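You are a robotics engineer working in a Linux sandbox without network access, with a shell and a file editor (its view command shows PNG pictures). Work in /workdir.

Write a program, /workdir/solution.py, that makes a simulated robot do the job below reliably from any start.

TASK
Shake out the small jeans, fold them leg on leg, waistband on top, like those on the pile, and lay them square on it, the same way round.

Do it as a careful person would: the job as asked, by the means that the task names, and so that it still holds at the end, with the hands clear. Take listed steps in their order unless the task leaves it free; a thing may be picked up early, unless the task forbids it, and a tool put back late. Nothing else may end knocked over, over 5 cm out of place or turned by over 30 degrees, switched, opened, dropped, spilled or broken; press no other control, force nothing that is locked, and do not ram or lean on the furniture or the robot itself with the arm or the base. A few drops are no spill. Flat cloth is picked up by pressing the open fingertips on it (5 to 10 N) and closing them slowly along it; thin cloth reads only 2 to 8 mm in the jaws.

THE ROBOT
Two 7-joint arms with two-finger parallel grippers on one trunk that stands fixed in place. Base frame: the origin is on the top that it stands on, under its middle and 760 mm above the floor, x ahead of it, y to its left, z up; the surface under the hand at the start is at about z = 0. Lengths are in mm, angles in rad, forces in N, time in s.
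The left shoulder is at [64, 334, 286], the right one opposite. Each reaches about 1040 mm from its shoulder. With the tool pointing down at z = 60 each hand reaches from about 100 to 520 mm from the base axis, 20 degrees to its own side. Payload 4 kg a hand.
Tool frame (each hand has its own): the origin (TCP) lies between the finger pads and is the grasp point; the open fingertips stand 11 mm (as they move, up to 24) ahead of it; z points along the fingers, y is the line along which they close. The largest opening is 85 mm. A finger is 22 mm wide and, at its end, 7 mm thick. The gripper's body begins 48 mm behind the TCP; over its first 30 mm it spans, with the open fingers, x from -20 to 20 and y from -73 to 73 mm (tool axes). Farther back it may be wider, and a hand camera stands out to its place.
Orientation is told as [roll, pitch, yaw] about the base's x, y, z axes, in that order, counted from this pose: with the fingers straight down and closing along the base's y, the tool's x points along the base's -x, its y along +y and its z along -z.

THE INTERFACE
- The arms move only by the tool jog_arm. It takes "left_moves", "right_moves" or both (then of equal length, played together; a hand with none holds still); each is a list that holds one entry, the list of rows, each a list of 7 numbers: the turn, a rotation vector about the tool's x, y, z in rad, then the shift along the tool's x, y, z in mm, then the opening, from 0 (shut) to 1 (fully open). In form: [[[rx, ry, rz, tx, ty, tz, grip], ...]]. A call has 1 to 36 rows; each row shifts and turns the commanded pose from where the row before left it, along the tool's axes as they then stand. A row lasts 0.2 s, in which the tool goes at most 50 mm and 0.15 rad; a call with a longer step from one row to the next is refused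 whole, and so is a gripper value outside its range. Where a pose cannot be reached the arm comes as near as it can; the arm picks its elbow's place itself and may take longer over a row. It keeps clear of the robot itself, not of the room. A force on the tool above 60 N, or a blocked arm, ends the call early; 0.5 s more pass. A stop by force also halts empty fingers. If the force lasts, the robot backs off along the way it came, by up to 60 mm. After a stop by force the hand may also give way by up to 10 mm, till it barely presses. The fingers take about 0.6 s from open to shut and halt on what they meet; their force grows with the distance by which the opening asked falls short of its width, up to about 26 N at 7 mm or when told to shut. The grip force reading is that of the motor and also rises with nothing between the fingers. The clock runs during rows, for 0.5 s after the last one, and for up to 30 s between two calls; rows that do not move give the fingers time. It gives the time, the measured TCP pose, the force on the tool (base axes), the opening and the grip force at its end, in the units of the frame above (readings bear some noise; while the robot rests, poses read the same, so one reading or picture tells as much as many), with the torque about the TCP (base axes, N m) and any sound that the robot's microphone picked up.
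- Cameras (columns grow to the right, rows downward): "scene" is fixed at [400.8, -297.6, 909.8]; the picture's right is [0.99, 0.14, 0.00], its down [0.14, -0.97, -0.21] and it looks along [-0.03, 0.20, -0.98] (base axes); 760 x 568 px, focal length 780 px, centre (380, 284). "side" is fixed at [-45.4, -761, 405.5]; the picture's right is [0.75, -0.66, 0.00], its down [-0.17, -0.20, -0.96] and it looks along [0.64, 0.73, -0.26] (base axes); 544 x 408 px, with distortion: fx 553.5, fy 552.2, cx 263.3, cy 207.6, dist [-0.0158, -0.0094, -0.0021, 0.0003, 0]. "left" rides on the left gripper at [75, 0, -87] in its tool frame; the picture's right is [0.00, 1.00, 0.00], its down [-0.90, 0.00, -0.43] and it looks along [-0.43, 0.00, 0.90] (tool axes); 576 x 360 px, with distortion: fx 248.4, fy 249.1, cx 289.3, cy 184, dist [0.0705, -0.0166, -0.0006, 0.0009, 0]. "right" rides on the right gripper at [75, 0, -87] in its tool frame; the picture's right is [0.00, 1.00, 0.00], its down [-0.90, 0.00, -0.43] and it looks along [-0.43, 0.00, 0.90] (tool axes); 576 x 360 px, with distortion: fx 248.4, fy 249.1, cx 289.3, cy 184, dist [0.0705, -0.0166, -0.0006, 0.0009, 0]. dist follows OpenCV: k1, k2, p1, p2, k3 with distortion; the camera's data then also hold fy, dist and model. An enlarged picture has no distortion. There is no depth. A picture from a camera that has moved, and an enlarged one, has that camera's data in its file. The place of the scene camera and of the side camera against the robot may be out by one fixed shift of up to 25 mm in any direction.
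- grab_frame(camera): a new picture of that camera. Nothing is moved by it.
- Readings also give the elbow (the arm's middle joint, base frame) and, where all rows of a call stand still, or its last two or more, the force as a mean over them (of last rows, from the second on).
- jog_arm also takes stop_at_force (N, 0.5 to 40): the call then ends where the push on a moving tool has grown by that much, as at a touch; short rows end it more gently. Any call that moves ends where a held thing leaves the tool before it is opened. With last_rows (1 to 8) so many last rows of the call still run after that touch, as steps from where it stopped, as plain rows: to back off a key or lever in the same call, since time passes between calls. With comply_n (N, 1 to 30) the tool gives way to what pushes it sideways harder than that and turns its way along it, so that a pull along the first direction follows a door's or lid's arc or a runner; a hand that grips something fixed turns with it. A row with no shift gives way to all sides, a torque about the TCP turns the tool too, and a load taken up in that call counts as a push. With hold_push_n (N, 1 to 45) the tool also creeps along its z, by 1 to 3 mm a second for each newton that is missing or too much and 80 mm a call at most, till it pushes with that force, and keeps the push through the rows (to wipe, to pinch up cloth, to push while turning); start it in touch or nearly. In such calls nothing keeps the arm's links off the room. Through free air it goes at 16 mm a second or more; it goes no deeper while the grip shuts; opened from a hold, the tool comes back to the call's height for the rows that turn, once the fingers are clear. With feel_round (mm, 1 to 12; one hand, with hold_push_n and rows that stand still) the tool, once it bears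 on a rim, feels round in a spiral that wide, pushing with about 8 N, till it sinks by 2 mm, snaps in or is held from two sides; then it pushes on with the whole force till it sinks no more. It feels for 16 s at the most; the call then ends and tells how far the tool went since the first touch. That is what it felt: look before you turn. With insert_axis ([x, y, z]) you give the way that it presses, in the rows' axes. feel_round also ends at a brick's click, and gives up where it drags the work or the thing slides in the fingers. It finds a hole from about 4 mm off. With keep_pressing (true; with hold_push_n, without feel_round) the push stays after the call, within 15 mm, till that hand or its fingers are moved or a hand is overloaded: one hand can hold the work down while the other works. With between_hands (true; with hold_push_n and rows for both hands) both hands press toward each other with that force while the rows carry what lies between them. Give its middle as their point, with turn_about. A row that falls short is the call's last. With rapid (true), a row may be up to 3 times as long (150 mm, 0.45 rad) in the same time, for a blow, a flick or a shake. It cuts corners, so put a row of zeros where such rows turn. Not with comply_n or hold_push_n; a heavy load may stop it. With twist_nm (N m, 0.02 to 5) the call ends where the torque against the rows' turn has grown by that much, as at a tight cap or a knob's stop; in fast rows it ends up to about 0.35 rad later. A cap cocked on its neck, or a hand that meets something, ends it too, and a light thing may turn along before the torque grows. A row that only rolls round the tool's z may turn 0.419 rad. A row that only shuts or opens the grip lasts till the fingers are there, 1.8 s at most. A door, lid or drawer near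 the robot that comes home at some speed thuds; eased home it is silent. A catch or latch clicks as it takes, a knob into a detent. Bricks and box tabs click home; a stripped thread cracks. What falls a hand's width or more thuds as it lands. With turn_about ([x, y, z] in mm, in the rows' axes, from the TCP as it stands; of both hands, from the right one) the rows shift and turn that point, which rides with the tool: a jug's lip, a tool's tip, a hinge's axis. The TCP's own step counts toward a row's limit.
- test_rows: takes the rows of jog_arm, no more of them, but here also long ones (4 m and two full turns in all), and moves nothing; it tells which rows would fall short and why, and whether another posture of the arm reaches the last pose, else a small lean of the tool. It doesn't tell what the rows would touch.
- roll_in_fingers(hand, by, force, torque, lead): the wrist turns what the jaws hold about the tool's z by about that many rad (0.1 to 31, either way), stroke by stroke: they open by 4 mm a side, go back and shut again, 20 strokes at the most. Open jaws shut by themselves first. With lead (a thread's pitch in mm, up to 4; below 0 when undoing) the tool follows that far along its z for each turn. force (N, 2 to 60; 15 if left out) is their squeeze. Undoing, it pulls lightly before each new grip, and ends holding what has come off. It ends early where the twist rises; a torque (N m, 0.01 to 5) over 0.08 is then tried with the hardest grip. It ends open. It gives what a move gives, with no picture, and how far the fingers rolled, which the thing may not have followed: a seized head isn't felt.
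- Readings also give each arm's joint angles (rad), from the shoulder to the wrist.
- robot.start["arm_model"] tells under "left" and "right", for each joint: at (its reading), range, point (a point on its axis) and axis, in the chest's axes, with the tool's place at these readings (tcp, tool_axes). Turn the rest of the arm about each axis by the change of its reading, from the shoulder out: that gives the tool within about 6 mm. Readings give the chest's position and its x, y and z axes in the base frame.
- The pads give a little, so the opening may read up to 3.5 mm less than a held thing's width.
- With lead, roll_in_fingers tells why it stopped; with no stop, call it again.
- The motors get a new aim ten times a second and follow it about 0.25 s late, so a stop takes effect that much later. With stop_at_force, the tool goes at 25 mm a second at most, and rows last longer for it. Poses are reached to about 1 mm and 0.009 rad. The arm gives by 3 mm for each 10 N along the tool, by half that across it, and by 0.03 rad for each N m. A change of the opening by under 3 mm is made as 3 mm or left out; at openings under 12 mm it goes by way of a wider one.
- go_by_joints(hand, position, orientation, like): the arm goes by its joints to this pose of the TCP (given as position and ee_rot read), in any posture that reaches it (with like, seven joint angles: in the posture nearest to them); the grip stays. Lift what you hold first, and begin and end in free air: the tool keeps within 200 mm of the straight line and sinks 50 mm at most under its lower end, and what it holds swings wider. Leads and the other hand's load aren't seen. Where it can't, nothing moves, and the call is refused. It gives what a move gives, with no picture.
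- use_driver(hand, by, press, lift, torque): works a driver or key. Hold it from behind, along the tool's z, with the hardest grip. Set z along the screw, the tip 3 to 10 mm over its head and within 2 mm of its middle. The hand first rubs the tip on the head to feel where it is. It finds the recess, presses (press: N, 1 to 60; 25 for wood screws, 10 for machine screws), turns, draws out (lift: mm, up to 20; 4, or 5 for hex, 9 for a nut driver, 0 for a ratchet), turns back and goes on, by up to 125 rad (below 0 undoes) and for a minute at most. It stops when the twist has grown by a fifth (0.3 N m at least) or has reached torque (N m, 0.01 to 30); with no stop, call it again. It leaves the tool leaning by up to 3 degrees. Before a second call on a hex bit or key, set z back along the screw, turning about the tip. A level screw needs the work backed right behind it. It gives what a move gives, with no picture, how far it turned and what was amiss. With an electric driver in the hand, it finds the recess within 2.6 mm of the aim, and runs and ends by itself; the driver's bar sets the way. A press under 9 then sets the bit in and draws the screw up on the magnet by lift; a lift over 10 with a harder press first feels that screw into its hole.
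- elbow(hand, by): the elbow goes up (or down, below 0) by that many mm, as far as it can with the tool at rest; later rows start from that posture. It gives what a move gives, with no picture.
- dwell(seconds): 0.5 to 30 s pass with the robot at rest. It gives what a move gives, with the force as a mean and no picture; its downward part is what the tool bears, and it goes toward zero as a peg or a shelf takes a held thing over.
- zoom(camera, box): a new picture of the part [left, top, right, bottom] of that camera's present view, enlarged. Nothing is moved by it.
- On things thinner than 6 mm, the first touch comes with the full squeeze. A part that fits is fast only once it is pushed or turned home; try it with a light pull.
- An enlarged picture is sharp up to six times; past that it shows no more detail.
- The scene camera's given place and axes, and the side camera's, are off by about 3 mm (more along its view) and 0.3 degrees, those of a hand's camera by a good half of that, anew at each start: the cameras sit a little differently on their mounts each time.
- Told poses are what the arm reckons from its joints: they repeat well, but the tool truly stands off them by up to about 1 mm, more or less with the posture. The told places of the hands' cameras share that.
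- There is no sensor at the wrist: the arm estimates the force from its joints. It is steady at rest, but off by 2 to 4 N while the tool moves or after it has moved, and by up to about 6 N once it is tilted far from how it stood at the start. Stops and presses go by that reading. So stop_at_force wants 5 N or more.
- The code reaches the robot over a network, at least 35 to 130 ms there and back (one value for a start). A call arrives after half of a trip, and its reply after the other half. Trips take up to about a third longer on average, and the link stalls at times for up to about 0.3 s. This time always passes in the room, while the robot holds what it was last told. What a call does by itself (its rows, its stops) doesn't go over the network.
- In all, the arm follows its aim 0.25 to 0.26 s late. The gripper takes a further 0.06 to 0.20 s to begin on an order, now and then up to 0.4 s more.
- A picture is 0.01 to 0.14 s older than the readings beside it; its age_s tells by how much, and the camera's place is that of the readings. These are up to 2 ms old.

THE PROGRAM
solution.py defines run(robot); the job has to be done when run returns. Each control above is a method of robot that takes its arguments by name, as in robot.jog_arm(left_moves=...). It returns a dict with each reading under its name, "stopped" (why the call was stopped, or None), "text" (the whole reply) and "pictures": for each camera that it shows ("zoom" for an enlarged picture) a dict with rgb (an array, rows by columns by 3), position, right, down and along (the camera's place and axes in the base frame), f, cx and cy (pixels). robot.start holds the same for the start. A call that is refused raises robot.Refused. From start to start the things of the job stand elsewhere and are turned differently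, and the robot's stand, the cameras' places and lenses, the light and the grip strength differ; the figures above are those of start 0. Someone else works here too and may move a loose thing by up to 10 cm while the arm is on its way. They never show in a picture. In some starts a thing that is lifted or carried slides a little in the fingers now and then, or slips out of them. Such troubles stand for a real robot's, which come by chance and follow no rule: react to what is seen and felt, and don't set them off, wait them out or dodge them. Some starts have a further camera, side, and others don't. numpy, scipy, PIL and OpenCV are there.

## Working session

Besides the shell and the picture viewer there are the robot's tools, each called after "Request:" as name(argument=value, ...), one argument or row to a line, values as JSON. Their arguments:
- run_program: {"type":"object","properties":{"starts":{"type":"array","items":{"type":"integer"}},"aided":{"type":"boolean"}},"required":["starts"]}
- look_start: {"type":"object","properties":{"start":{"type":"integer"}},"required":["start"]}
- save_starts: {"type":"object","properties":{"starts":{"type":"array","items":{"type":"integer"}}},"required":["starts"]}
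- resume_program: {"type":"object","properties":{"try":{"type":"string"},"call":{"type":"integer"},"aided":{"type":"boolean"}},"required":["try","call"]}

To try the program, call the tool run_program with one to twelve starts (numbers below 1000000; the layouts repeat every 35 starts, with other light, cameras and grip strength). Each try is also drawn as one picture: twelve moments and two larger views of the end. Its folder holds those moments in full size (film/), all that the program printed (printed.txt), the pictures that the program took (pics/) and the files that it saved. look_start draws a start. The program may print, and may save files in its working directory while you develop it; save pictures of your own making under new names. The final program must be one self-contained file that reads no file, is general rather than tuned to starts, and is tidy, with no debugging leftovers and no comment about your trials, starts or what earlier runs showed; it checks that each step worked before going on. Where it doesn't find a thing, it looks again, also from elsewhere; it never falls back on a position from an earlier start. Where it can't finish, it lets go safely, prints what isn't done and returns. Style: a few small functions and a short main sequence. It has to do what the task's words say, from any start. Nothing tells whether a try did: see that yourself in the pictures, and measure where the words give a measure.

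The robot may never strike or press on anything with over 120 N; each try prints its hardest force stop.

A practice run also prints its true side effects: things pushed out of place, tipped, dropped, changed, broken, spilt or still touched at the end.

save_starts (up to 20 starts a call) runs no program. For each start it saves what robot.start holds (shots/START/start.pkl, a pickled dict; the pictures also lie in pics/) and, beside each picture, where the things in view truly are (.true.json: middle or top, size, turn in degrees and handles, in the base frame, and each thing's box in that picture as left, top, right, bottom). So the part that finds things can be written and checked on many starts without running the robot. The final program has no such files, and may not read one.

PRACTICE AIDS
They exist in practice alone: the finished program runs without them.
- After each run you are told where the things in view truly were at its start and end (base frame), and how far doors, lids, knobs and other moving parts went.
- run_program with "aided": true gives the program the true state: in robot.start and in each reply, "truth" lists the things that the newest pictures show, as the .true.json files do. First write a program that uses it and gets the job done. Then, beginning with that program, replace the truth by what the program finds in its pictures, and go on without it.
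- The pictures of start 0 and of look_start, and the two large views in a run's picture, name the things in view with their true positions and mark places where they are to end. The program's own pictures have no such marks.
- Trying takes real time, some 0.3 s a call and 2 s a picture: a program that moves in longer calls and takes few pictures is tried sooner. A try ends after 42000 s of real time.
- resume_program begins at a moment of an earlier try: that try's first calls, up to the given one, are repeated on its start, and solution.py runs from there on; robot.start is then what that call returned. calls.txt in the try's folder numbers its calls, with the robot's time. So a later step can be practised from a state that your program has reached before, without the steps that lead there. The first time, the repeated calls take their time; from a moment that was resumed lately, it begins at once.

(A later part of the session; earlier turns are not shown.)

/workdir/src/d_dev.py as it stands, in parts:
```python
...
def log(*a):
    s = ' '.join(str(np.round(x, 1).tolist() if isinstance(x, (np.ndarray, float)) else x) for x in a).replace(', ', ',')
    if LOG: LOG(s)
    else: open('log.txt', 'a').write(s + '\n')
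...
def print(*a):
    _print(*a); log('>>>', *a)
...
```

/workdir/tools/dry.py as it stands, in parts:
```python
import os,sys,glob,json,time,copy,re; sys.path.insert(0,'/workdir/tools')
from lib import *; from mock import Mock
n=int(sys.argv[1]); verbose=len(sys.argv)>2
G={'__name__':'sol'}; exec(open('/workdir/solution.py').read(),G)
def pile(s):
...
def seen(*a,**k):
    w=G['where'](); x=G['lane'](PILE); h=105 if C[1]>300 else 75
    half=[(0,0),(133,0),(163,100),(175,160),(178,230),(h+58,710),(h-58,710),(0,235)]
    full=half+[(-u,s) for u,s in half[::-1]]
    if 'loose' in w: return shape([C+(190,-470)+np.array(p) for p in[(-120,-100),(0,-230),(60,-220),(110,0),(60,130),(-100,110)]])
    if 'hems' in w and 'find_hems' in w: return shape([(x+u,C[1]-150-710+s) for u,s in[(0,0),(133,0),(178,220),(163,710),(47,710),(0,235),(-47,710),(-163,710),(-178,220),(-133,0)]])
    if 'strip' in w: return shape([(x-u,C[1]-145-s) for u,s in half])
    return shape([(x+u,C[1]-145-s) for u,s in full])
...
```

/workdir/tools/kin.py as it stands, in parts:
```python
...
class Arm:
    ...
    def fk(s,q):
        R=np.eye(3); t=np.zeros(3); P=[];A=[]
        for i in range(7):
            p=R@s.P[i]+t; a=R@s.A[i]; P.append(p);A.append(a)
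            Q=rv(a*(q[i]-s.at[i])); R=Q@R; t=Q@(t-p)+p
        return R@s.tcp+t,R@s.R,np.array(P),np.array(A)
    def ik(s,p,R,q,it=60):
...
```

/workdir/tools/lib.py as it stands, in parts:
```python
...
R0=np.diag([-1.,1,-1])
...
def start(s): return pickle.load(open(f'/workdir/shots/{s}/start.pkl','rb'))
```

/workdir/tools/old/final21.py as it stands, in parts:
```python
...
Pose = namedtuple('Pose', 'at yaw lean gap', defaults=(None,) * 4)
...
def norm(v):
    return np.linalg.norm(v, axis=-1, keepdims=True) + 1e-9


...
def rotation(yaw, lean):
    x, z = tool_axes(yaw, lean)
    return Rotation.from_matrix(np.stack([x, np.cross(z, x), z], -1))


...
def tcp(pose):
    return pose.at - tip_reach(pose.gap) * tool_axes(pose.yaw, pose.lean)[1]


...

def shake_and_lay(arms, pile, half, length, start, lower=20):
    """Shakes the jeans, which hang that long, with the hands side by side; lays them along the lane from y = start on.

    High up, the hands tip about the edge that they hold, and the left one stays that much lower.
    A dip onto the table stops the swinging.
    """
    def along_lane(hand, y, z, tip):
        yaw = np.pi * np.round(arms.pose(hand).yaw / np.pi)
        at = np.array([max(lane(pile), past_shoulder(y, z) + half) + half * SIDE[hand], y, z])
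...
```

```bash
cd /workdir; cat tools/kin.py; cat > /tmp/m5.py <<'E'
import sys,re,glob; sys.path.insert(0,'/workdir/tools')
from lib import *; from kin import Arm
G={'__name__':'s'}; exec(open('/workdir/tools/old/final21.py').read(),G)
A=Arm(start(14),'right')
class Rb: pass
def state(q):
    p,R,J=A.fk(q); r=Rb(); r.start={'right_position':p,'right_ee_rot':Rot.from_matrix(R@R0).as_euler('xyz')}
    a=G['Arms'](r); a.gap['right']=0; return a.pose('right'),p,R,J[3]
def dev(q):
    pose,p,R,E=state(q); balls=G['posture']('right',*pose[:3])[0]; way=G['outward']('right',balls[6])
    like=-np.array([-way,0,0,0,0,0,way-pose.yaw])+[0,0,0,1.6,0,1.2,0]
    q2,e=A.ik(p,R,like)
    d=max(np.linalg.norm(A.fk(q+(q2-q)*t)[0]-p) for t in np.linspace(0,1,21))
    return f"off {np.linalg.norm(E-balls[9]):4.0f} dev {d:4.0f} q {q[:3].round(1)} -> {q2[:3].round(1)} E {E.round()}"
print('224', dev(np.array([0.22,0.501,-1.761,1.025,0.838,1.086,-1.649])))
for f in sorted(glob.glob('/workdir/keep/020_*/log.txt')):
    Ls=[l for l in open(f) if 'shake_and_lay' in l and l[0]=='#']
    for i,l in enumerate(Ls):
        if 'flick' in l:
            out=[]
            for k in (0,4):
                if i+k<len(Ls): out.append(dev(np.array(eval(re.findall(r'q(\[[^]]*\])',Ls[i+k])[1]))))
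            print(f[-12:-8],l.split()[2].replace('shake_out.','')[:11],' || '.join(re.sub(r' +',' ',o) for o in out))
E
python3 /tmp/m5.py
```

```text
import numpy as np
from scipy.spatial.transform import Rotation as Rot
R0=np.diag([-1.,1,-1])
def rv(v):
    t=np.linalg.norm(v)
    if t<1e-12: return np.eye(3)
    k=v/t; K=np.array([[0,-k[2],k[1]],[k[2],0,-k[0]],[-k[1],k[0],0]])
    return np.eye(3)+np.sin(t)*K+(1-np.cos(t))*K@K
class Arm:
    def __init__(s,start,h):
        m=start['arm_model'][h]; c=np.array(start['chest position'])
        s.at=np.array(m['at']); s.rng=np.array(m['range']); s.P=np.array(m['point'])+c; s.A=np.array(m['axis']); s.A/=np.linalg.norm(s.A,axis=1)[:,None]
        s.tcp=np.array(m['tcp'])+c; s.R=np.array(m['tool_axes']).T
    def fk(s,q):
        R=np.eye(3); t=np.zeros(3); P=[];A=[]
        for i in range(7):
            p=R@s.P[i]+t; a=R@s.A[i]; P.append(p);A.append(a)
            Q=rv(a*(q[i]-s.at[i])); R=Q@R; t=Q@(t-p)+p
        return R@s.tcp+t,R@s.R,np.array(P),np.array(A)
    def ik(s,p,R,q,it=60):
        q=np.array(q,float)
        for _ in range(it):
            t,Q,P,A=s.fk(q)
            e=np.r_[(p-t)/300,Rot.from_matrix(R@Q.T).as_rotvec()]
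            if np.abs(e).max()<2e-3: break
            J=np.vstack([np.cross(A,t-P).T/300,A.T])
            dq=J.T@np.linalg.solve(J@J.T+1e-3*np.eye(6),e)
            dq*=min(1,0.3/np.abs(dq).max())
            q=np.clip(q+dq,s.rng[:,0]+.03,s.rng[:,1]-.03)
        return q,np.abs(e).max()Traceback (most recent call last):
  File "/tmp/m5.py", line 15, in <module>
    print('224', dev(np.array([0.22,0.501,-1.761,1.025,0.838,1.086,-1.649])))
                 ~~~^^^^^^^^^^^^^^^^^^^^^^^^^^^^^^^^^^^^^^^^^^^^^^^^^^^^^^^^
  File "/tmp/m5.py", line 10, in dev
    pose,p,R,E=state(q); balls=G['posture']('right',*pose[:3])[0]; way=G['outward']('right',balls[6])
               ~~~~~^^^
  File "/tmp/m5.py", line 7, in state
    p,R,J=A.fk(q); r=Rb(); r.start={'right_position':p,'right_ee_rot':Rot.from_matrix(R@R0).as_euler('xyz')}
    ^^^^^
ValueError: too many values to unpack (expected 3)
```

```bash
cd /workdir; sed -i 's/p,R,J=A.fk(q)/p,R,J,_=A.fk(q)/' /tmp/m5.py; echo 'print(A.rng.round(2).tolist())' >> /tmp/m5.py; python3 /tmp/m5.py
```

```text
224 off  177 dev  104 q [ 0.2  0.5 -1.8] -> [1.1 0.1 0. ] E [ 255. -300.  658.]
1086 open_waist. off 65 dev 285 q [-1.6 -0.4 -2.3] -> [1.3 0.3 0. ] E [ 49. -161. 672.] || off 12 dev 6 q [-1.8 0. -2. ] -> [ 0.3 -0. 0. ] E [ 47. -321. 707.]
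1086 open_waist. off 78 dev 264 q [-1.6 -0.4 -2.1] -> [1.2 0.3 0. ] E [ 50. -161. 671.] || off 49 dev 17 q [-1.7 -0.1 -1.9] -> [0.4 0. 0. ] E [ 52. -281. 704.]
1086 open_waist. off 71 dev 273 q [-1.6 -0.4 -2.2] -> [1.2 0.3 0. ] E [ 49. -161. 671.] || off 11 dev 6 q [-1.7 -0. -1.9] -> [ 0.3 -0. 0. ] E [ 47. -322. 707.]
1086 open_waist. off 78 dev 264 q [-1.6 -0.4 -2.1] -> [1.2 0.3 0. ] E [ 50. -161. 671.] || off 49 dev 17 q [-1.7 -0.1 -1.9] -> [0.4 0. 0. ] E [ 52. -281. 704.]
1086 lay_by_wais off 47 dev 9 q [ 0.7 0.4 -0.6] -> [1. 0.4 0. ] E [ 187. -232. 675.] || off 5 dev 1 q [-0.3 0. -0.4] -> [ 0.1 -0. 0. ] E [ 56. -335. 707.]
1086 lay_by_hems off 30 dev 4 q [ 0.8 0.3 -0.4] -> [1. 0.3 0. ] E [ 149. -247. 689.] || off 5 dev 0 q [ 0. 0. -0.3] -> [ 0.3 -0. 0. ] E [ 58. -336. 707.]
1088 open_waist. off 111 dev 301 q [-1.4 -0.5 -1.7] -> [1.3 0.3 0. ] E [ 12. -128. 652.] || off 2 dev 2 q [-0.9 -0. -1.1] -> [ 0.2 -0. 0. ] E [ 50. -331. 707.]
1088 lay_by_wais off 60 dev 16 q [ 0.6 0.4 -0.8] -> [0.9 0.3 0. ] E [ 196. -246. 675.] || off 3 dev 1 q [-0.6 0. -0.7] -> [ 0.1 -0. 0. ] E [ 53. -333. 707.]
1088 lay_by_hems off 47 dev 12 q [ 0.7 0.3 -0.7] -> [1.1 0.2 0.1] E [ 157. -258. 689.] || off 26 dev 2 q [-0.3 0.1 -0.6] -> [0.2 0.1 0. ] E [ 95. -348. 705.]
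1088 lay_by_wais off 60 dev 16 q [ 0.7 0.4 -0.8] -> [1. 0.3 0. ] E [ 187. -233. 675.] || off 31 dev 4 q [-0.6 0.1 -0.8] -> [0.1 0.1 0. ] E [ 87. -357. 705.]
1088 lay_by_hems off 42 dev 9 q [ 0.7 0.3 -0.6] -> [1. 0.3 0.1] E [ 157. -257. 689.] || off 5 dev 0 q [-0.2 0. -0.4] -> [ 0.2 -0. 0. ] E [ 56. -335. 707.]
1089 open_waist. off 110 dev 208 q [-1.4 -0.4 -1.6] -> [1.2 0.2 0. ] E [ 19. -165. 671.] || off 2 dev 2 q [-0.8 -0. -0.9] -> [ 0.1 -0. 0. ] E [ 51. -332. 707.]
1089 lay_by_wais off 47 dev 11 q [ 0.5 0.3 -0.7] -> [0.9 0.2 0.1] E [ 169. -278. 689.] || off 4 dev 0 q [-0.5 0. -0.5] -> [ 0. -0. 0.] E [ 54. -334. 707.]
1089 lay_by_hems off 47 dev 11 q [ 0.6 0.3 -0.7] -> [1. 0.2 0.1] E [ 163. -268. 689.] || off 5 dev 0 q [-0.3 0. -0.4] -> [ 0.1 -0. 0. ] E [ 56. -335. 707.]
1090 open_waist. off 76 dev 183 q [-1.5 -0.3 -2. ] -> [1.2 0.2 0. ] E [ 36. -202. 686.] || off 165 dev 47 q [-1.3 0.4 -1.8] -> [ 0.1 -0. 0. ] E [ 90. -486. 676.]
1090 lay_by_wais off 47 dev 11 q [ 0.6 0.3 -0.7] -> [1. 0.2 0.1] E [ 163. -268. 689.] || off 4 dev 0 q [-0.5 0. -0.5] -> [ 0. -0. 0.] E [ 54. -334. 707.]
1090 lay_by_hems off 42 dev 8 q [ 0.6 0.3 -0.6] -> [0.9 0.3 0.1] E [ 163. -267. 689.] || off 5 dev 0 q [-0.3 0. -0.4] -> [ 0.1 -0. 0. ] E [ 56. -335. 707.]
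1092 open_waist. off 94 dev 43 q [-0.9 -0.2 -1.1] -> [ 1. -0. 0.] E [ -2. -266. 697.] || off 50 dev 3 q [-0.8 -0.2 -0.5] -> [-0.1 -0.2 0. ] E [ -5. -272. 698.]
1092 lay_by_wais off 94 dev 38 q [ 0.2 0.4 -1.3] -> [0.7 0.2 0. ] E [ 217. -309. 676.] || off 247 dev 65 q [-1.2 0.6 -1.9] -> [ 0. -0. 0.] E [ 131. -552. 637.]
1092 lay_by_hems off 59 dev 18 q [ 0.4 0.3 -0.9] -> [0.9 0.2 0.1] E [ 173. -291. 689.] || off 2 dev 1 q [-0.9 -0. -0.8] -> [-0.1 -0. 0. ] E [ 51. -331. 707.]
1093 open_waist. off 71 dev 287 q [-1.6 -0.4 -2.2] -> [1.2 0.3 0. ] E [ 49. -161. 671.] || off 46 dev 22 q [-1.8 -0.1 -2.1] -> [0.4 0. 0. ] E [ 56. -280. 704.]
1093 open_waist. off 90 dev 342 q [-1.5 -0.5 -2. ] -> [1.3 0.4 0. ] E [ 31. -125. 652.] || off 83 dev 43 q [-1.6 -0.2 -1.9] -> [0.5 0.1 0. ] E [ 49. -240. 697.]
1093 open_waist. off 83 dev 350 q [-1.6 -0.5 -2.1] -> [1.2 0.4 0. ] E [ 51. -123. 652.] || off 48 dev 20 q [-1.7 -0.1 -2. ] -> [0.5 0. 0. ] E [ 52. -281. 704.]
1093 open_waist. off 90 dev 338 q [-1.5 -0.5 -2. ] -> [1.3 0.4 0. ] E [ 31. -125. 652.] || off 49 dev 18 q [-1.6 -0.1 -1.9] -> [0.5 0. 0. ] E [ 48. -282. 704.]
1097 open_waist. off 14 dev 1 q [ 0.1 -0.1 -0.3] -> [ 0.5 -0.1 0. ] E [ 17. -340. 704.] || off 17 dev 0 q [-0.1 -0.2 0.1] -> [-0.2 -0.2 0. ] E [ -23. -327. 698.]
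1097 lay_by_wais off 48 dev 10 q [ 0.4 0.3 -0.7] -> [0.8 0.2 0. ] E [ 174. -290. 689.] || off 4 dev 0 q [-0.5 -0. -0.5] -> [ 0. -0. 0.] E [ 54. -334. 707.]
1097 lay_by_hems off 36 dev 6 q [ 0.6 0.3 -0.5] -> [0.9 0.3 0.1] E [ 164. -267. 689.] || off 5 dev 0 q [-0.2 -0. -0.2] -> [ 0. -0. 0.] E [ 58. -335. 707.]
1106 open_waist. off 117 dev 188 q [-1.3 -0.4 -1.5] -> [1.3 0.2 0. ] E [ 4. -170. 671.] || off 24 dev 1 q [-0.7 -0.1 -0.6] -> [-0. -0.1 0. ] E [ 21. -306. 704.]
1106 lay_by_wais off 53 dev 13 q [ 0.4 0.3 -0.8] -> [0.8 0.2 0. ] E [ 173. -290. 689.] || off 4 dev 0 q [-0.6 0. -0.5] -> [-0.1 -0. 0. ] E [ 54. -333. 707.]
1106 lay_by_hems off 53 dev 15 q [ 0.4 0.3 -0.8] -> [0.8 0.2 0.1] E [ 173. -290. 689.] || off 3 dev 1 q [-0.7 -0. -0.6] -> [-0.1 -0. 0. ] E [ 53. -333. 707.]
1115 open_waist. off 13 dev 1 q [ 0.4 -0.1 -0.3] -> [ 0.8 -0.1 0. ] E [ 22. -352. 704.] || off 37 dev 1 q [ 0.3 -0.2 0.3] -> [-0.1 -0.2 0. ] E [ -16. -360. 699.]
1115 open_waist. off 73 dev 10 q [-0.2 -0.2 -0.6] -> [ 0.8 -0.2 -0. ] E [ -27. -319. 698.] || off 6 dev 0 q [-0.3 -0.2 -0.1] -> [-0.2 -0.2 0. ] E [ -22. -310. 698.]
1115 open_waist. off 80 dev 14 q [-0.5 -0.2 -0.7] -> [ 0.7 -0.1 0. ] E [ -20. -294. 697.] || off 10 dev 1 q [-0.6 -0.1 -0.3] -> [-0.3 -0.1 0. ] E [ 21. -310. 704.]
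1115 open_waist. off 64 dev 7 q [-0.1 -0.2 -0.5] -> [ 0.8 -0.2 -0. ] E [ -27. -328. 698.] || off 5 dev 1 q [-0.3 -0.1 -0. ] -> [-0.3 -0.1 0. ] E [ 18. -323. 705.]
1115 lay_by_wais off 53 dev 13 q [ 0.4 0.3 -0.8] -> [0.8 0.2 0. ] E [ 173. -290. 689.] || off 3 dev 1 q [-0.6 0. -0.7] -> [ 0.1 -0. 0. ] E [ 53. -333. 707.]
1115 lay_by_hems off 53 dev 15 q [ 0.4 0.3 -0.8] -> [0.8 0.2 0.1] E [ 173. -290. 689.] || off 3 dev 1 q [-0.7 -0. -0.6] -> [-0.1 -0. 0. ] E [ 53. -333. 707.]
[[-3.05, 3.05], [-2.2, 2.2], [-3.05, 3.05], [0.03, 2.53], [-3.05, 3.05], [-2.04, 2.04], [-3.05, 3.05]]
```

```bash
cd /workdir; sed -i 's/for k in (0,4):/for k in (2,5):/' /tmp/m5.py; python3 /tmp/m5.py | sed -E 's/-> \[[^]]*\]//g' | cut -c1-150; grep -h "shake_and_lay" keep/020_start1092/log.txt | sed -E 's/ l:.* r:/ r:/; s/ w[0-9.]+ F\[[^]]*\]//; s/\/[0-9]+\]/]/; s/open_waist.shake_and_lay/o/; s/shake_out.//; s/.shake_and_lay//' | cut -c1-170 | sed -n 9,19p
```

```text
224 off  177 dev  104 q [ 0.2  0.5 -1.8]  E [ 255. -300.  658.]
1086 open_waist. off 42 dev 53 q [-1.3 -0.1 -2.3]  E [ 32. -289. 704.] || off 172 dev 159 q [-3. -0.7 -2.2]  E [ 330. -276. 604.]
1086 open_waist. off 70 dev 93 q [-1.4 -0.2 -2.2]  E [ 30. -245. 697.] || off 172 dev 164 q [-2.8 -0.7 -2.2]  E [ 314. -223. 604.]
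1086 open_waist. off 70 dev 93 q [-1.4 -0.2 -2.2]  E [ 30. -245. 697.] || off 172 dev 164 q [-2.8 -0.7 -2.2]  E [ 314. -223. 604.]
1086 open_waist. off 70 dev 93 q [-1.3 -0.2 -2.2]  E [ 21. -249. 697.] || off 189 dev 187 q [-2.8 -0.8 -2.2]  E [ 343. -213. 575.]
1086 lay_by_wais off 58 dev 16 q [ 0.2 0.2 -0.9]  E [ 139. -322. 699.] || off 61 dev 1 q [-0.9 0.6 -0.3]  E [ 202. -519. 634.]
1086 lay_by_hems off 43 dev 6 q [ 0.5 0.2 -0.6]  E [ 133. -297. 699.] || off 25 dev 0 q [-0.5 0.6 -0.1]  E [ 265. -449. 633.]
1088 open_waist. off 125 dev 92 q [-0.9 -0.3 -1.6]  E [ -30. -235. 686.] || off 94 dev 9 q [-0.8 0.6 -0.5]  E [ 219. -503. 635.]
1088 lay_by_wais off 93 dev 33 q [ 0. 0.3 -1.1]  E [ 179. -339. 689.] || off 77 dev 4 q [-0.9 0.6 -0.4]  E [ 202. -518. 634.]
1088 lay_by_hems off 87 dev 26 q [ 0.2 0.3 -1. ]  E [ 179. -315. 689.] || off 59 dev 3 q [-0.6 0.6 -0.3]  E [ 252. -468. 634.]
1088 lay_by_wais off 101 dev 40 q [-0. 0.3 -1.2]  E [ 179. -340. 690.] || off 77 dev 5 q [-0.9 0.6 -0.4]  E [ 202. -518. 634.]
1088 lay_by_hems off 58 dev 16 q [ 0.3 0.2 -0.9]  E [ 138. -314. 699.] || off 42 dev 1 q [-0.6 0.6 -0.2]  E [ 252. -468. 634.]
1089 open_waist. off 91 dev 35 q [-0.7 -0.2 -1.3]  E [ -15. -280. 697.] || off 76 dev 6 q [-0.9 0.6 -0.4]  E [ 202. -518. 634.]
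1089 lay_by_wais off 34 dev 11 q [-0.1 0.1 -1. ]  E [ 96. -342. 705.] || off 60 dev 2 q [-0.9 0.6 -0.3]  E [ 202. -519. 634.]
1089 lay_by_hems off 30 dev 7 q [ 0.1 0.1 -0.8]  E [ 98. -334. 705.] || off 42 dev 1 q [-0.7 0.6 -0.2]  E [ 237. -487. 634.]
1090 open_waist. off 29 dev 40 q [-0.9 0.1 -2. ]  E [ 71. -367. 705.] || off 77 dev 30 q [-1.5 0.2 -1.8]  E [ 52. -408. 699.]
1090 lay_by_wais off 34 dev 11 q [-0.1 0.1 -1. ]  E [ 96. -342. 705.] || off 60 dev 2 q [-0.9 0.6 -0.3]  E [ 202. -519. 634.]
1090 lay_by_hems off 32 dev 9 q [ 0.1 0.1 -0.9]  E [ 98. -334. 705.] || off 42 dev 1 q [-0.7 0.6 -0.2]  E [ 237. -487. 634.]
1092 open_waist. off 125 dev 21 q [-0.7 -0.3 -0.8]  E [ -43. -253. 686.] || off 59 dev 4 q [-0.8 0.6 -0.3]  E [ 220. -503. 634.]
1092 lay_by_wais off 150 dev 81 q [-0.2 0.4 -1.6]  E [ 212. -373. 676.] || off 79 dev 21 q [-1.4 0.2 -1.6]  E [ 61. -408. 699.]
1092 lay_by_hems off 90 dev 31 q [-0. 0.3 -1.1]  E [ 179. -339. 689.] || off 77 dev 4 q [-1.1 0.6 -0.4]  E [ 162. -543. 634.]
1093 open_waist. off 59 dev 117 q [-1.4 -0.2 -2.4]  E [ 29. -246. 697.] || off 156 dev 168 q [-2.8 -0.7 -2.3]  E [ 313. -223. 605.]
1093 open_waist. off 97 dev 147 q [-1.3 -0.3 -2.1]  E [ 11. -209. 686.] || off 189 dev 184 q [-2.6 -0.8 -2.2]  E [ 314. -159. 575.]
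1093 open_waist. off 90 dev 155 q [-1.4 -0.3 -2.2]  E [ 23. -205. 686.] || off 172 dev 162 q [-2.6 -0.7 -2.2]  E [ 288. -175. 604.]
1093 open_waist. off 97 dev 145 q [-1.3 -0.3 -2.1]  E [ 11. -209. 686.] || off 172 dev 162 q [-2.6 -0.7 -2.2]  E [ 288. -175. 604.]
1097 open_waist. off 4 dev 0 q [ 0. -0.2 0. ]  E [ -24. -335. 698.] || off 25 dev 1 q [-0.4 0.5 0.2]  E [ 245. -414. 654.]
1097 lay_by_wais off 32 dev 9 q [ 0.1 0.1 -0.9]  E [ 98. -334. 705.] || off 60 dev 2 q [-0.9 0.6 -0.3]  E [ 202. -519. 634.]
1097 lay_by_hems off 42 dev 7 q [ 0.3 0.2 -0.6]  E [ 138. -313. 699.] || off 25 dev 0 q [-0.8 0.6 -0.1]  E [ 221. -504. 633.]
1106 open_waist. off 132 dev 35 q [-0.5 -0.3 -1. ]  E [ -58. -275. 686.] || off 59 dev 3 q [-0.9 0.6 -0.3]  E [ 202. -519. 634.]
1106 lay_by_wais off 3 dev 2 q [-0.2 -0. -0.9]  E [ 54. -337. 707.] || off 59 dev 2 q [-0.9 0.6 -0.3]  E [ 202. -519. 634.]
1106 lay_by_hems off 61 dev 19 q [ 0. 0.2 -1. ]  E [ 138. -338. 699.] || off 77 dev 3 q [-1.1 0.6 -0.4]  E [ 162. -543. 634.]
1115 open_waist. off 16 dev 0 q [ 0.4 -0.2 0.1]  E [ -14. -367. 698.] || off 64 dev 6 q [-0.2 0.6 0.4]  E [ 294. -384. 632.]
1115 open_waist. off 30 dev 1 q [-0.2 -0.2 -0.3]  E [ -25. -319. 698.] || off 8 dev 0 q [-0.5 0.5 0. ]  E [ 234. -432. 655.]
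1115 open_waist. off 50 dev 3 q [-0.5 -0.2 -0.5]  E [ -19. -294. 698.] || off 25 dev 1 q [-0.6 0.6 -0.1]  E [ 253. -468. 633.]
1115 open_waist. off 30 dev 1 q [-0.1 -0.2 -0.3]  E [ -26. -327. 698.] || off 11 dev 0 q [-0.5 0.5 0.1]  E [ 235. -432. 655.]
1115 lay_by_wais off 62 dev 18 q [-0. 0.2 -1. ]  E [ 138. -338. 699.] || off 60 dev 3 q [-0.9 0.6 -0.3]  E [ 202. -519. 634.]
1115 lay_by_hems off 61 dev 19 q [ 0.1 0.2 -1. ]  E [ 139. -331. 699.] || off 60 dev 1 q [-1. 0.6 -0.3]  E [ 183. -532. 634.]
[[-3.05, 3.05], [-2.2, 2.2], [-3.05, 3.05], [0.03, 2.53], [-3.05, 3.05], [-2.04, 2.04], [-3.05, 3.05]]
#53 [128.4] lay_by_waist.lay_by_waist.move s0 r:[312,206,756] L[3,64] Y0 E[188,-294,685] q[0.3,0.3,-1.0,0.6,-0.1,1.3,-1.2] 
#54 [136.5] lay_by_waist.lay_by_waist.sway s0 r:[313,206,756] L[2,64] Y0 E[216,-296,675] q[0.3,0.4,-1.3,0.6,0.2,1.3,-1.2] 
#55 [139.8] lay_by_waist.lay_by_waist.flick s0 r:[312,205,757] L[3,65] Y-0 E[213,-302,677] q[0.2,0.4,-1.3,0.6,0.2,1.3,-1.2] 
#56 [141.2] lay_by_waist.lay_by_waist.move s0 r:[313,206,623] L[2,64] Y0 E[208,-378,677] q[-0.2,0.4,-1.6,1.3,-0.0,0.8,-1.1] 
#57 [142.3] lay_by_waist.lay_by_waist.rest s0 r:[313,206,623] L[2,64] Y0 E[208,-377,677] q[-0.2,0.4,-1.6,1.3,-0.0,0.8,-1.1] 
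#58 [144.5] lay_by_waist.lay_by_waist.move s0 r:[312,207,759] L[2,65] Y0 E[215,-299,676] q[0.3,0.4,-1.3,0.6,0.2,1.3,-1.2] 
#59 [148.7] lay_by_waist.lay_by_waist.move s0 r:[311,-183,350] L[-9,26] Y-0 E[135,-550,637] q[-1.2,0.6,-1.9,1.8,0.1,1.4,-0.7] 
#60 [150.8] lay_by_waist.lay_by_waist.raise_elbow s0 r:[311,-183,349] L[-9,26] Y-0 E[57,-390,703] q[-1.4,0.2,-1.6,1.8,-0.3,1.5,-0.1]  !!right hand out of reach,approached
#61 [153.6] lay_by_waist.lay_by_waist.move s1 r:[311,-466,12] L[2,11] Y-0 E[153,-580,612] q[-1.2,0.7,-0.7,2.3,0.6,0.5,0.1] 
#62 [155.5] lay_by_waist.lay_by_waist.raise_elbow s0 r:[311,-466,12] L[2,11] Y-0 E[188,-531,633] q[-1.0,0.6,-0.4,2.3,0.1,0.4,0.5]  !!right hand out of reach,approached as
#82 [194.5] lay_by_hems.move s0 r:[323,234,785] L[6,71] Y0 E[181,-285,686] q[0.4,0.3,-0.9,0.6,-0.2,1.1,-1.1] 
```

```bash
cd /workdir; cat > /tmp/m6.py <<'E'
import sys,re,glob; sys.path.insert(0,'/workdir/tools'); sys.path.insert(0,'/tmp')
from lib import *
S=np.array([64,-334.])
def gap(E,C=(475,414)):
    P=S+np.linspace(0,1,30)[:,None]*(np.array(E[:2])-S)
    return np.hypot(np.maximum(P[:,0]-(C[0]-380),0),np.maximum(P[:,1]-(C[1]-912),0)).min()
if __name__=='__main__':
  from m4 import PL
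  rows=[]
  for f in sorted(glob.glob('/workdir/keep/0[12]*/log.txt')):
    s=int(re.search(r'start(\d+)',f)[1]); C=PL.get(s%35)
    if not C or int(f[14:17])<17: continue
    for l in open(f):
        m=re.findall(r'E(\[[^]]*\])',l)
        if l[0]=='#' and len(m)==2:
            E=eval(m[1])
            if C[1]>=364: rows.append((gap(E),gap(E,C),f[14:-8],l.split()[0],l.split()[2][-50:],E))
  rows.sort(key=lambda r:r[0]); seen={}
  for r in rows:
    if r[0]<125 and seen.setdefault(r[4],0)<2: seen[r[4]]+=1; print(round(r[0]),round(r[1]),*r[2:])
E
python3 /tmp/m6.py
```

```text
20 112 020_start1090 #38 open_waist.shake_and_lay.move [82, -478, 680]
50 50 022_start224 #5 move.chunked [256, -695, 361]
50 162 020_start1090 #40 open_waist.shake_and_lay.move [183, -556, 619]
56 225 020_start1088 #63 .lay_by_waist.lay_by_waist.release.lift_clear.move [122, -449, 685]
56 225 020_start1088 #64 ke_out.lay_by_hems.find_hems.scan.look_along.swing [122, -449, 685]
57 244 020_start1089 #42 open_waist.scan.look_along.swing [116, -445, 687]
58 244 020_start1089 #41 open_waist.release.lift_clear.move [116, -444, 687]
59 162 020_start1090 #43 open_waist.release.lift_clear.move [120, -445, 686]
59 162 020_start1090 #44 open_waist.scan.look_along.swing [120, -445, 686]
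64 254 020_start1089 #62 .lay_by_waist.lay_by_waist.release.lift_clear.move [127, -442, 686]
64 254 020_start1089 #63 ke_out.lay_by_hems.find_hems.scan.look_along.swing [127, -442, 686]
67 67 022_start224 #4 move.chunked [286, -659, 420]
70 233 020_start1088 #61 e_out.lay_by_waist.lay_by_waist.shake_and_lay.move [200, -526, 631]
70 70 020_start1086 #160 e_out.lay_by_waist.lay_by_waist.shake_and_lay.move [200, -525, 632]
70 262 020_start1089 #61 shake_out.lay_by_waist.lay_by_waist.release [198, -521, 635]
70 233 020_start1088 #62 shake_out.lay_by_waist.lay_by_waist.release [203, -528, 628]
77 265 020_start1089 #40 open_waist.release [206, -514, 635]
78 265 020_start1089 #92 shake_out.lay_by_hems.stroke_out.lift_clear.move [145, -438, 684]
78 265 020_start1089 #93 shake_out.scan.look_along.swing [145, -438, 684]
79 235 020_start1088 #103 ay_by_waist.lay_by_waist.shake_and_lay.raise_elbow [209, -513, 634]
80 189 020_start1090 #41 open_waist.shake_and_lay.raise_elbow [208, -510, 636]
80 189 020_start1090 #42 open_waist.release [211, -513, 633]
80 188 020_start1090 #84 shake_out.lay_by_hems.stroke_out.lift_clear.move [146, -436, 684]
80 188 020_start1090 #85 shake_out.scan.look_along.swing [146, -436, 684]
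87 269 020_start1089 #91 shake_out.lay_by_hems.stroke_out.move [214, -501, 638]
87 195 020_start1090 #83 shake_out.lay_by_hems.stroke_out.move [216, -501, 637]
94 200 020_start1090 #1 park.swing [215, -486, 645]
96 156 020_start1090 #39 open_waist.shake_and_lay.raise_elbow [50, -402, 701]
101 272 020_start1089 #90 shake_out.lay_by_hems.stroke_out [225, -479, 643]
102 272 020_start1089 #89 shake_out.lay_by_hems.shake_and_lay.move [226, -479, 643]
102 206 020_start1090 #81 shake_out.lay_by_hems.shake_and_lay.move [227, -479, 642]
102 206 020_start1090 #82 shake_out.lay_by_hems.stroke_out [227, -479, 642]
104 104 022_start224 #2 raise_elbow [326, -560, 517]
105 105 022_start224 #1 move [331, -561, 510]
114 114 020_start1086 #1 park.swing [240, -462, 642]
```

```bash
cd /workdir; cat > /tmp/m7.py <<'E'
import sys,re,glob,os; sys.path.insert(0,'/workdir/tools'); sys.path.insert(0,'/tmp')
from lib import *; from kin import Arm; from m4 import PL; from m6 import gap
G={'__name__':'s'}; exec(open('/workdir/tools/old/final21.py').read(),G); globals().update({k:G[k] for k in 'Pose X Y rotation tcp past_shoulder posture outward'.split()})
A=Arm(start(14),'right')
def walk(q,poses,K,sub=1):
    Es=[]
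    for a,b in zip(poses,poses[1:]):
        n=max(int(np.linalg.norm(b.at-a.at)/22),1)
        for t in np.arange(1,n+1)/n:
            p=Pose(a.at+(b.at-a.at)*t,0.,a.lean+(b.lean-a.lean)*t,0.)
            q=q.copy(); q[2]*=K; q,e=A.ik(tcp(p),rotation(p.yaw,p.lean).as_matrix(),q); Es.append(A.fk(q)[2][3])
    return q,Es
def parse(l):
    r=l.split(' r:')[1]; g=lambda k:np.array(eval(re.search(k+r'(\[[^]]*\])',r)[1]),float)
    return Pose(g('^'),0.,np.radians(g(' L')),0.),g(' E'),g(' q')
def fit(pose,E,q):
    best=None
    for d in np.linspace(-.1,.1,9):
        q2,_=A.ik(tcp(pose),rotation(0.,pose.lean).as_matrix(),q+[0,d,0,0,0,0,0]); e=np.linalg.norm(A.fk(q2)[2][3]-E)
        if not best or e<best[0]: best=e,q2
    return best[1]
if __name__=='__main__':
  cases=[]
  for f in sorted(glob.glob('/workdir/keep/020_*/log.txt')):
    Ls=[l for l in open(f) if ('shake_and_lay' in l or 'lift_clear' in l) and l[0]=='#']
    for i,l in enumerate(Ls):
        if 'flick' in l and i+5<len(Ls):
            S=[parse(x) for x in Ls[i+3:i+9] if 'raise_elbow' not in x]
            cases.append((f[-12:-8],l.split()[2].replace('shake_out.','')[:11],S,'raise_elbow' in Ls[i+5]))
  for K in (1,.993,.985):
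    err=[]
    for s,tag,S,raised in cases:
        (p0,E0,q0),(p1,E1,q1),(p2,E2,q2)=S[:3]; x=p0.at[0]; y=p0.at[1]; top=p0.at[2]-45
        via=[Pose(np.array([x,y-a,top-b]),0.,1.1*t*Y-.35*(1-t)*X,0.) for a,b,t in((70,5,.87),(165,75,.6))]
        q,Es=walk(fit(p0,E0,q0),[p0,*via,p1],K); a=Es[-1]-E1
        q,Es=walk(fit(p1,E1,q1),[p1,p2],K); b=(Es[-1]-E2)*(not raised)
        err.append([np.linalg.norm(a),np.linalg.norm(b)])
        if K==1 and s in('1086','1090','1092'): print(s,tag,E1,a.round(),E2,b.round())
    print(K,np.median(err,0).round(),np.max(err,0).round())
E
python3 /tmp/m7.py; grep -E "release|lift_clear" keep/020_start1086/log.txt keep/020_start1093/log.txt | sed -E 's/ l:.* r:/ r:/; s/ w[0-9.]+ F\[[^]]*\]//; s/\/[0-9]+\]/]/; s/keep.020_start//; s/.log.txt//' | grep lift_clear | cut -c1-150
```

```text
1086 open_waist. [  47. -322.  707.] [ 1.  3. -0.] [ 333. -265.  599.] [ 3.  1. -2.]
1086 open_waist. [  51. -299.  706.] [-1. -4. -0.] [ 327. -216.  591.] [ 0.  5. -2.]
1086 open_waist. [  50. -305.  706.] [-1. -5.  0.] [ 326. -219.  593.] [ 3.  9. -6.]
1086 open_waist. [  50. -297.  705.] [-1. -7.  1.] [ 327. -215.  590.] [ 2.  5. -3.]
1086 lay_by_wais [  63. -337.  707.] [-0. -1. -0.] [ 200. -525.  632.] [7. 8. 1.]
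1086 lay_by_hems [  70. -336.  706.] [-1. -0.  1.] [ 252. -438.  645.] [3. 8. 0.]
1090 open_waist. [  82. -478.  680.] [-18.  35.  11.] [ 183. -556.  619.] [-0. -0. -0.]
1090 lay_by_wais [  65. -340.  707.] [-2. -0. -0.] [ 200. -515.  637.] [ 9. 11.  2.]
1090 lay_by_hems [  60. -336.  707.] [-2.  0. -0.] [ 227. -479.  642.] [4. 8. 1.]
1092 open_waist. [  -1. -280.  699.] [ -8. -48.   2.] [ 218. -486.  643.] [4. 3. 0.]
1092 lay_by_wais [ 135. -550.  637.] [-7. 11.  8.] [ 153. -580.  612.] [-0. -0. -0.]
1092 lay_by_hems [  46. -325.  706.] [-2.  1.  0.] [ 164. -552.  628.] [2. 2. 1.]
1 [4. 7.] [126.  16.]
0.993 [ 4. 11.] [127.  32.]
0.985 [ 7. 15.] [142.  50.]
1086:#42 [93.5] open_waist.release.lift_clear.move s0 r:[270,-383,112] L[-8,10] Y-0 E[230,-239,660] q[-2.7,-0.5,-2.0,2.3,-0.5,1.0,1.1] 
1086:#75 [169.6] open_waist.release.lift_clear.move s0 r:[267,-331,111] L[-10,11] Y-0 E[194,-252,677] q[-2.7,-0.4,-2.2,2.3,-0.5,0.9,0.8] 
1086:#108 [250.9] open_waist.release.lift_clear.move s0 r:[269,-333,112] L[-10,11] Y-0 E[194,-249,677] q[-2.7,-0.4,-2.2,2.3,-0.5,0.9,0.9] 
1086:#141 [331.2] open_waist.release.lift_clear.move s0 r:[269,-332,110] L[-10,11] Y0 E[202,-234,670] q[-2.6,-0.4,-2.1,2.3,-0.5,1.0,0.9] 
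1086:#162 [385.8] shake_out.lay_by_waist.lay_by_waist.release.lift_clear.move s0 r:[330,-412,113] L[9,17] Y0 E[134,-422,690] q[-0.8,0.3,-0.2,2.3,-0.4,
1086:#172 [410.9] shake_out.lay_by_hems.release.lift_clear.move s0 r:[324,58,104] L[32,-10] Y-17 E[153,-92,620] q[1.2,0.7,-0.2,1.8,0.9,1.0,-2.3] 
1086:#192 [468.6] shake_out.lay_by_hems.stroke_out.lift_clear.move s0 r:[296,-457,114] L[-6,7] Y0 E[161,-403,688] q[-0.6,0.3,-0.0,2.2,-0.1,0.8,0.6] 
1093:#42 [106.8] open_waist.release.lift_clear.move s0 r:[268,-333,111] L[-11,9] Y0 E[205,-216,664] q[-2.6,-0.4,-2.0,2.3,-0.5,1.0,0.9] 
1093:#75 [187.9] open_waist.release.lift_clear.move s0 r:[267,-282,110] L[-11,11] Y-0 E[174,-248,683] q[-2.6,-0.3,-2.4,2.3,-0.5,0.9,0.6] 
1093:#108 [268.0] open_waist.release.lift_clear.move s0 r:[268,-282,111] L[-12,11] Y-0 E[175,-245,682] q[-2.6,-0.3,-2.3,2.3,-0.5,0.9,0.6] 
1093:#141 [348.1] open_waist.release.lift_clear.move s0 r:[269,-282,112] L[-12,11] Y0 E[174,-247,683] q[-2.6,-0.3,-2.3,2.3,-0.5,0.9,0.6] 
```

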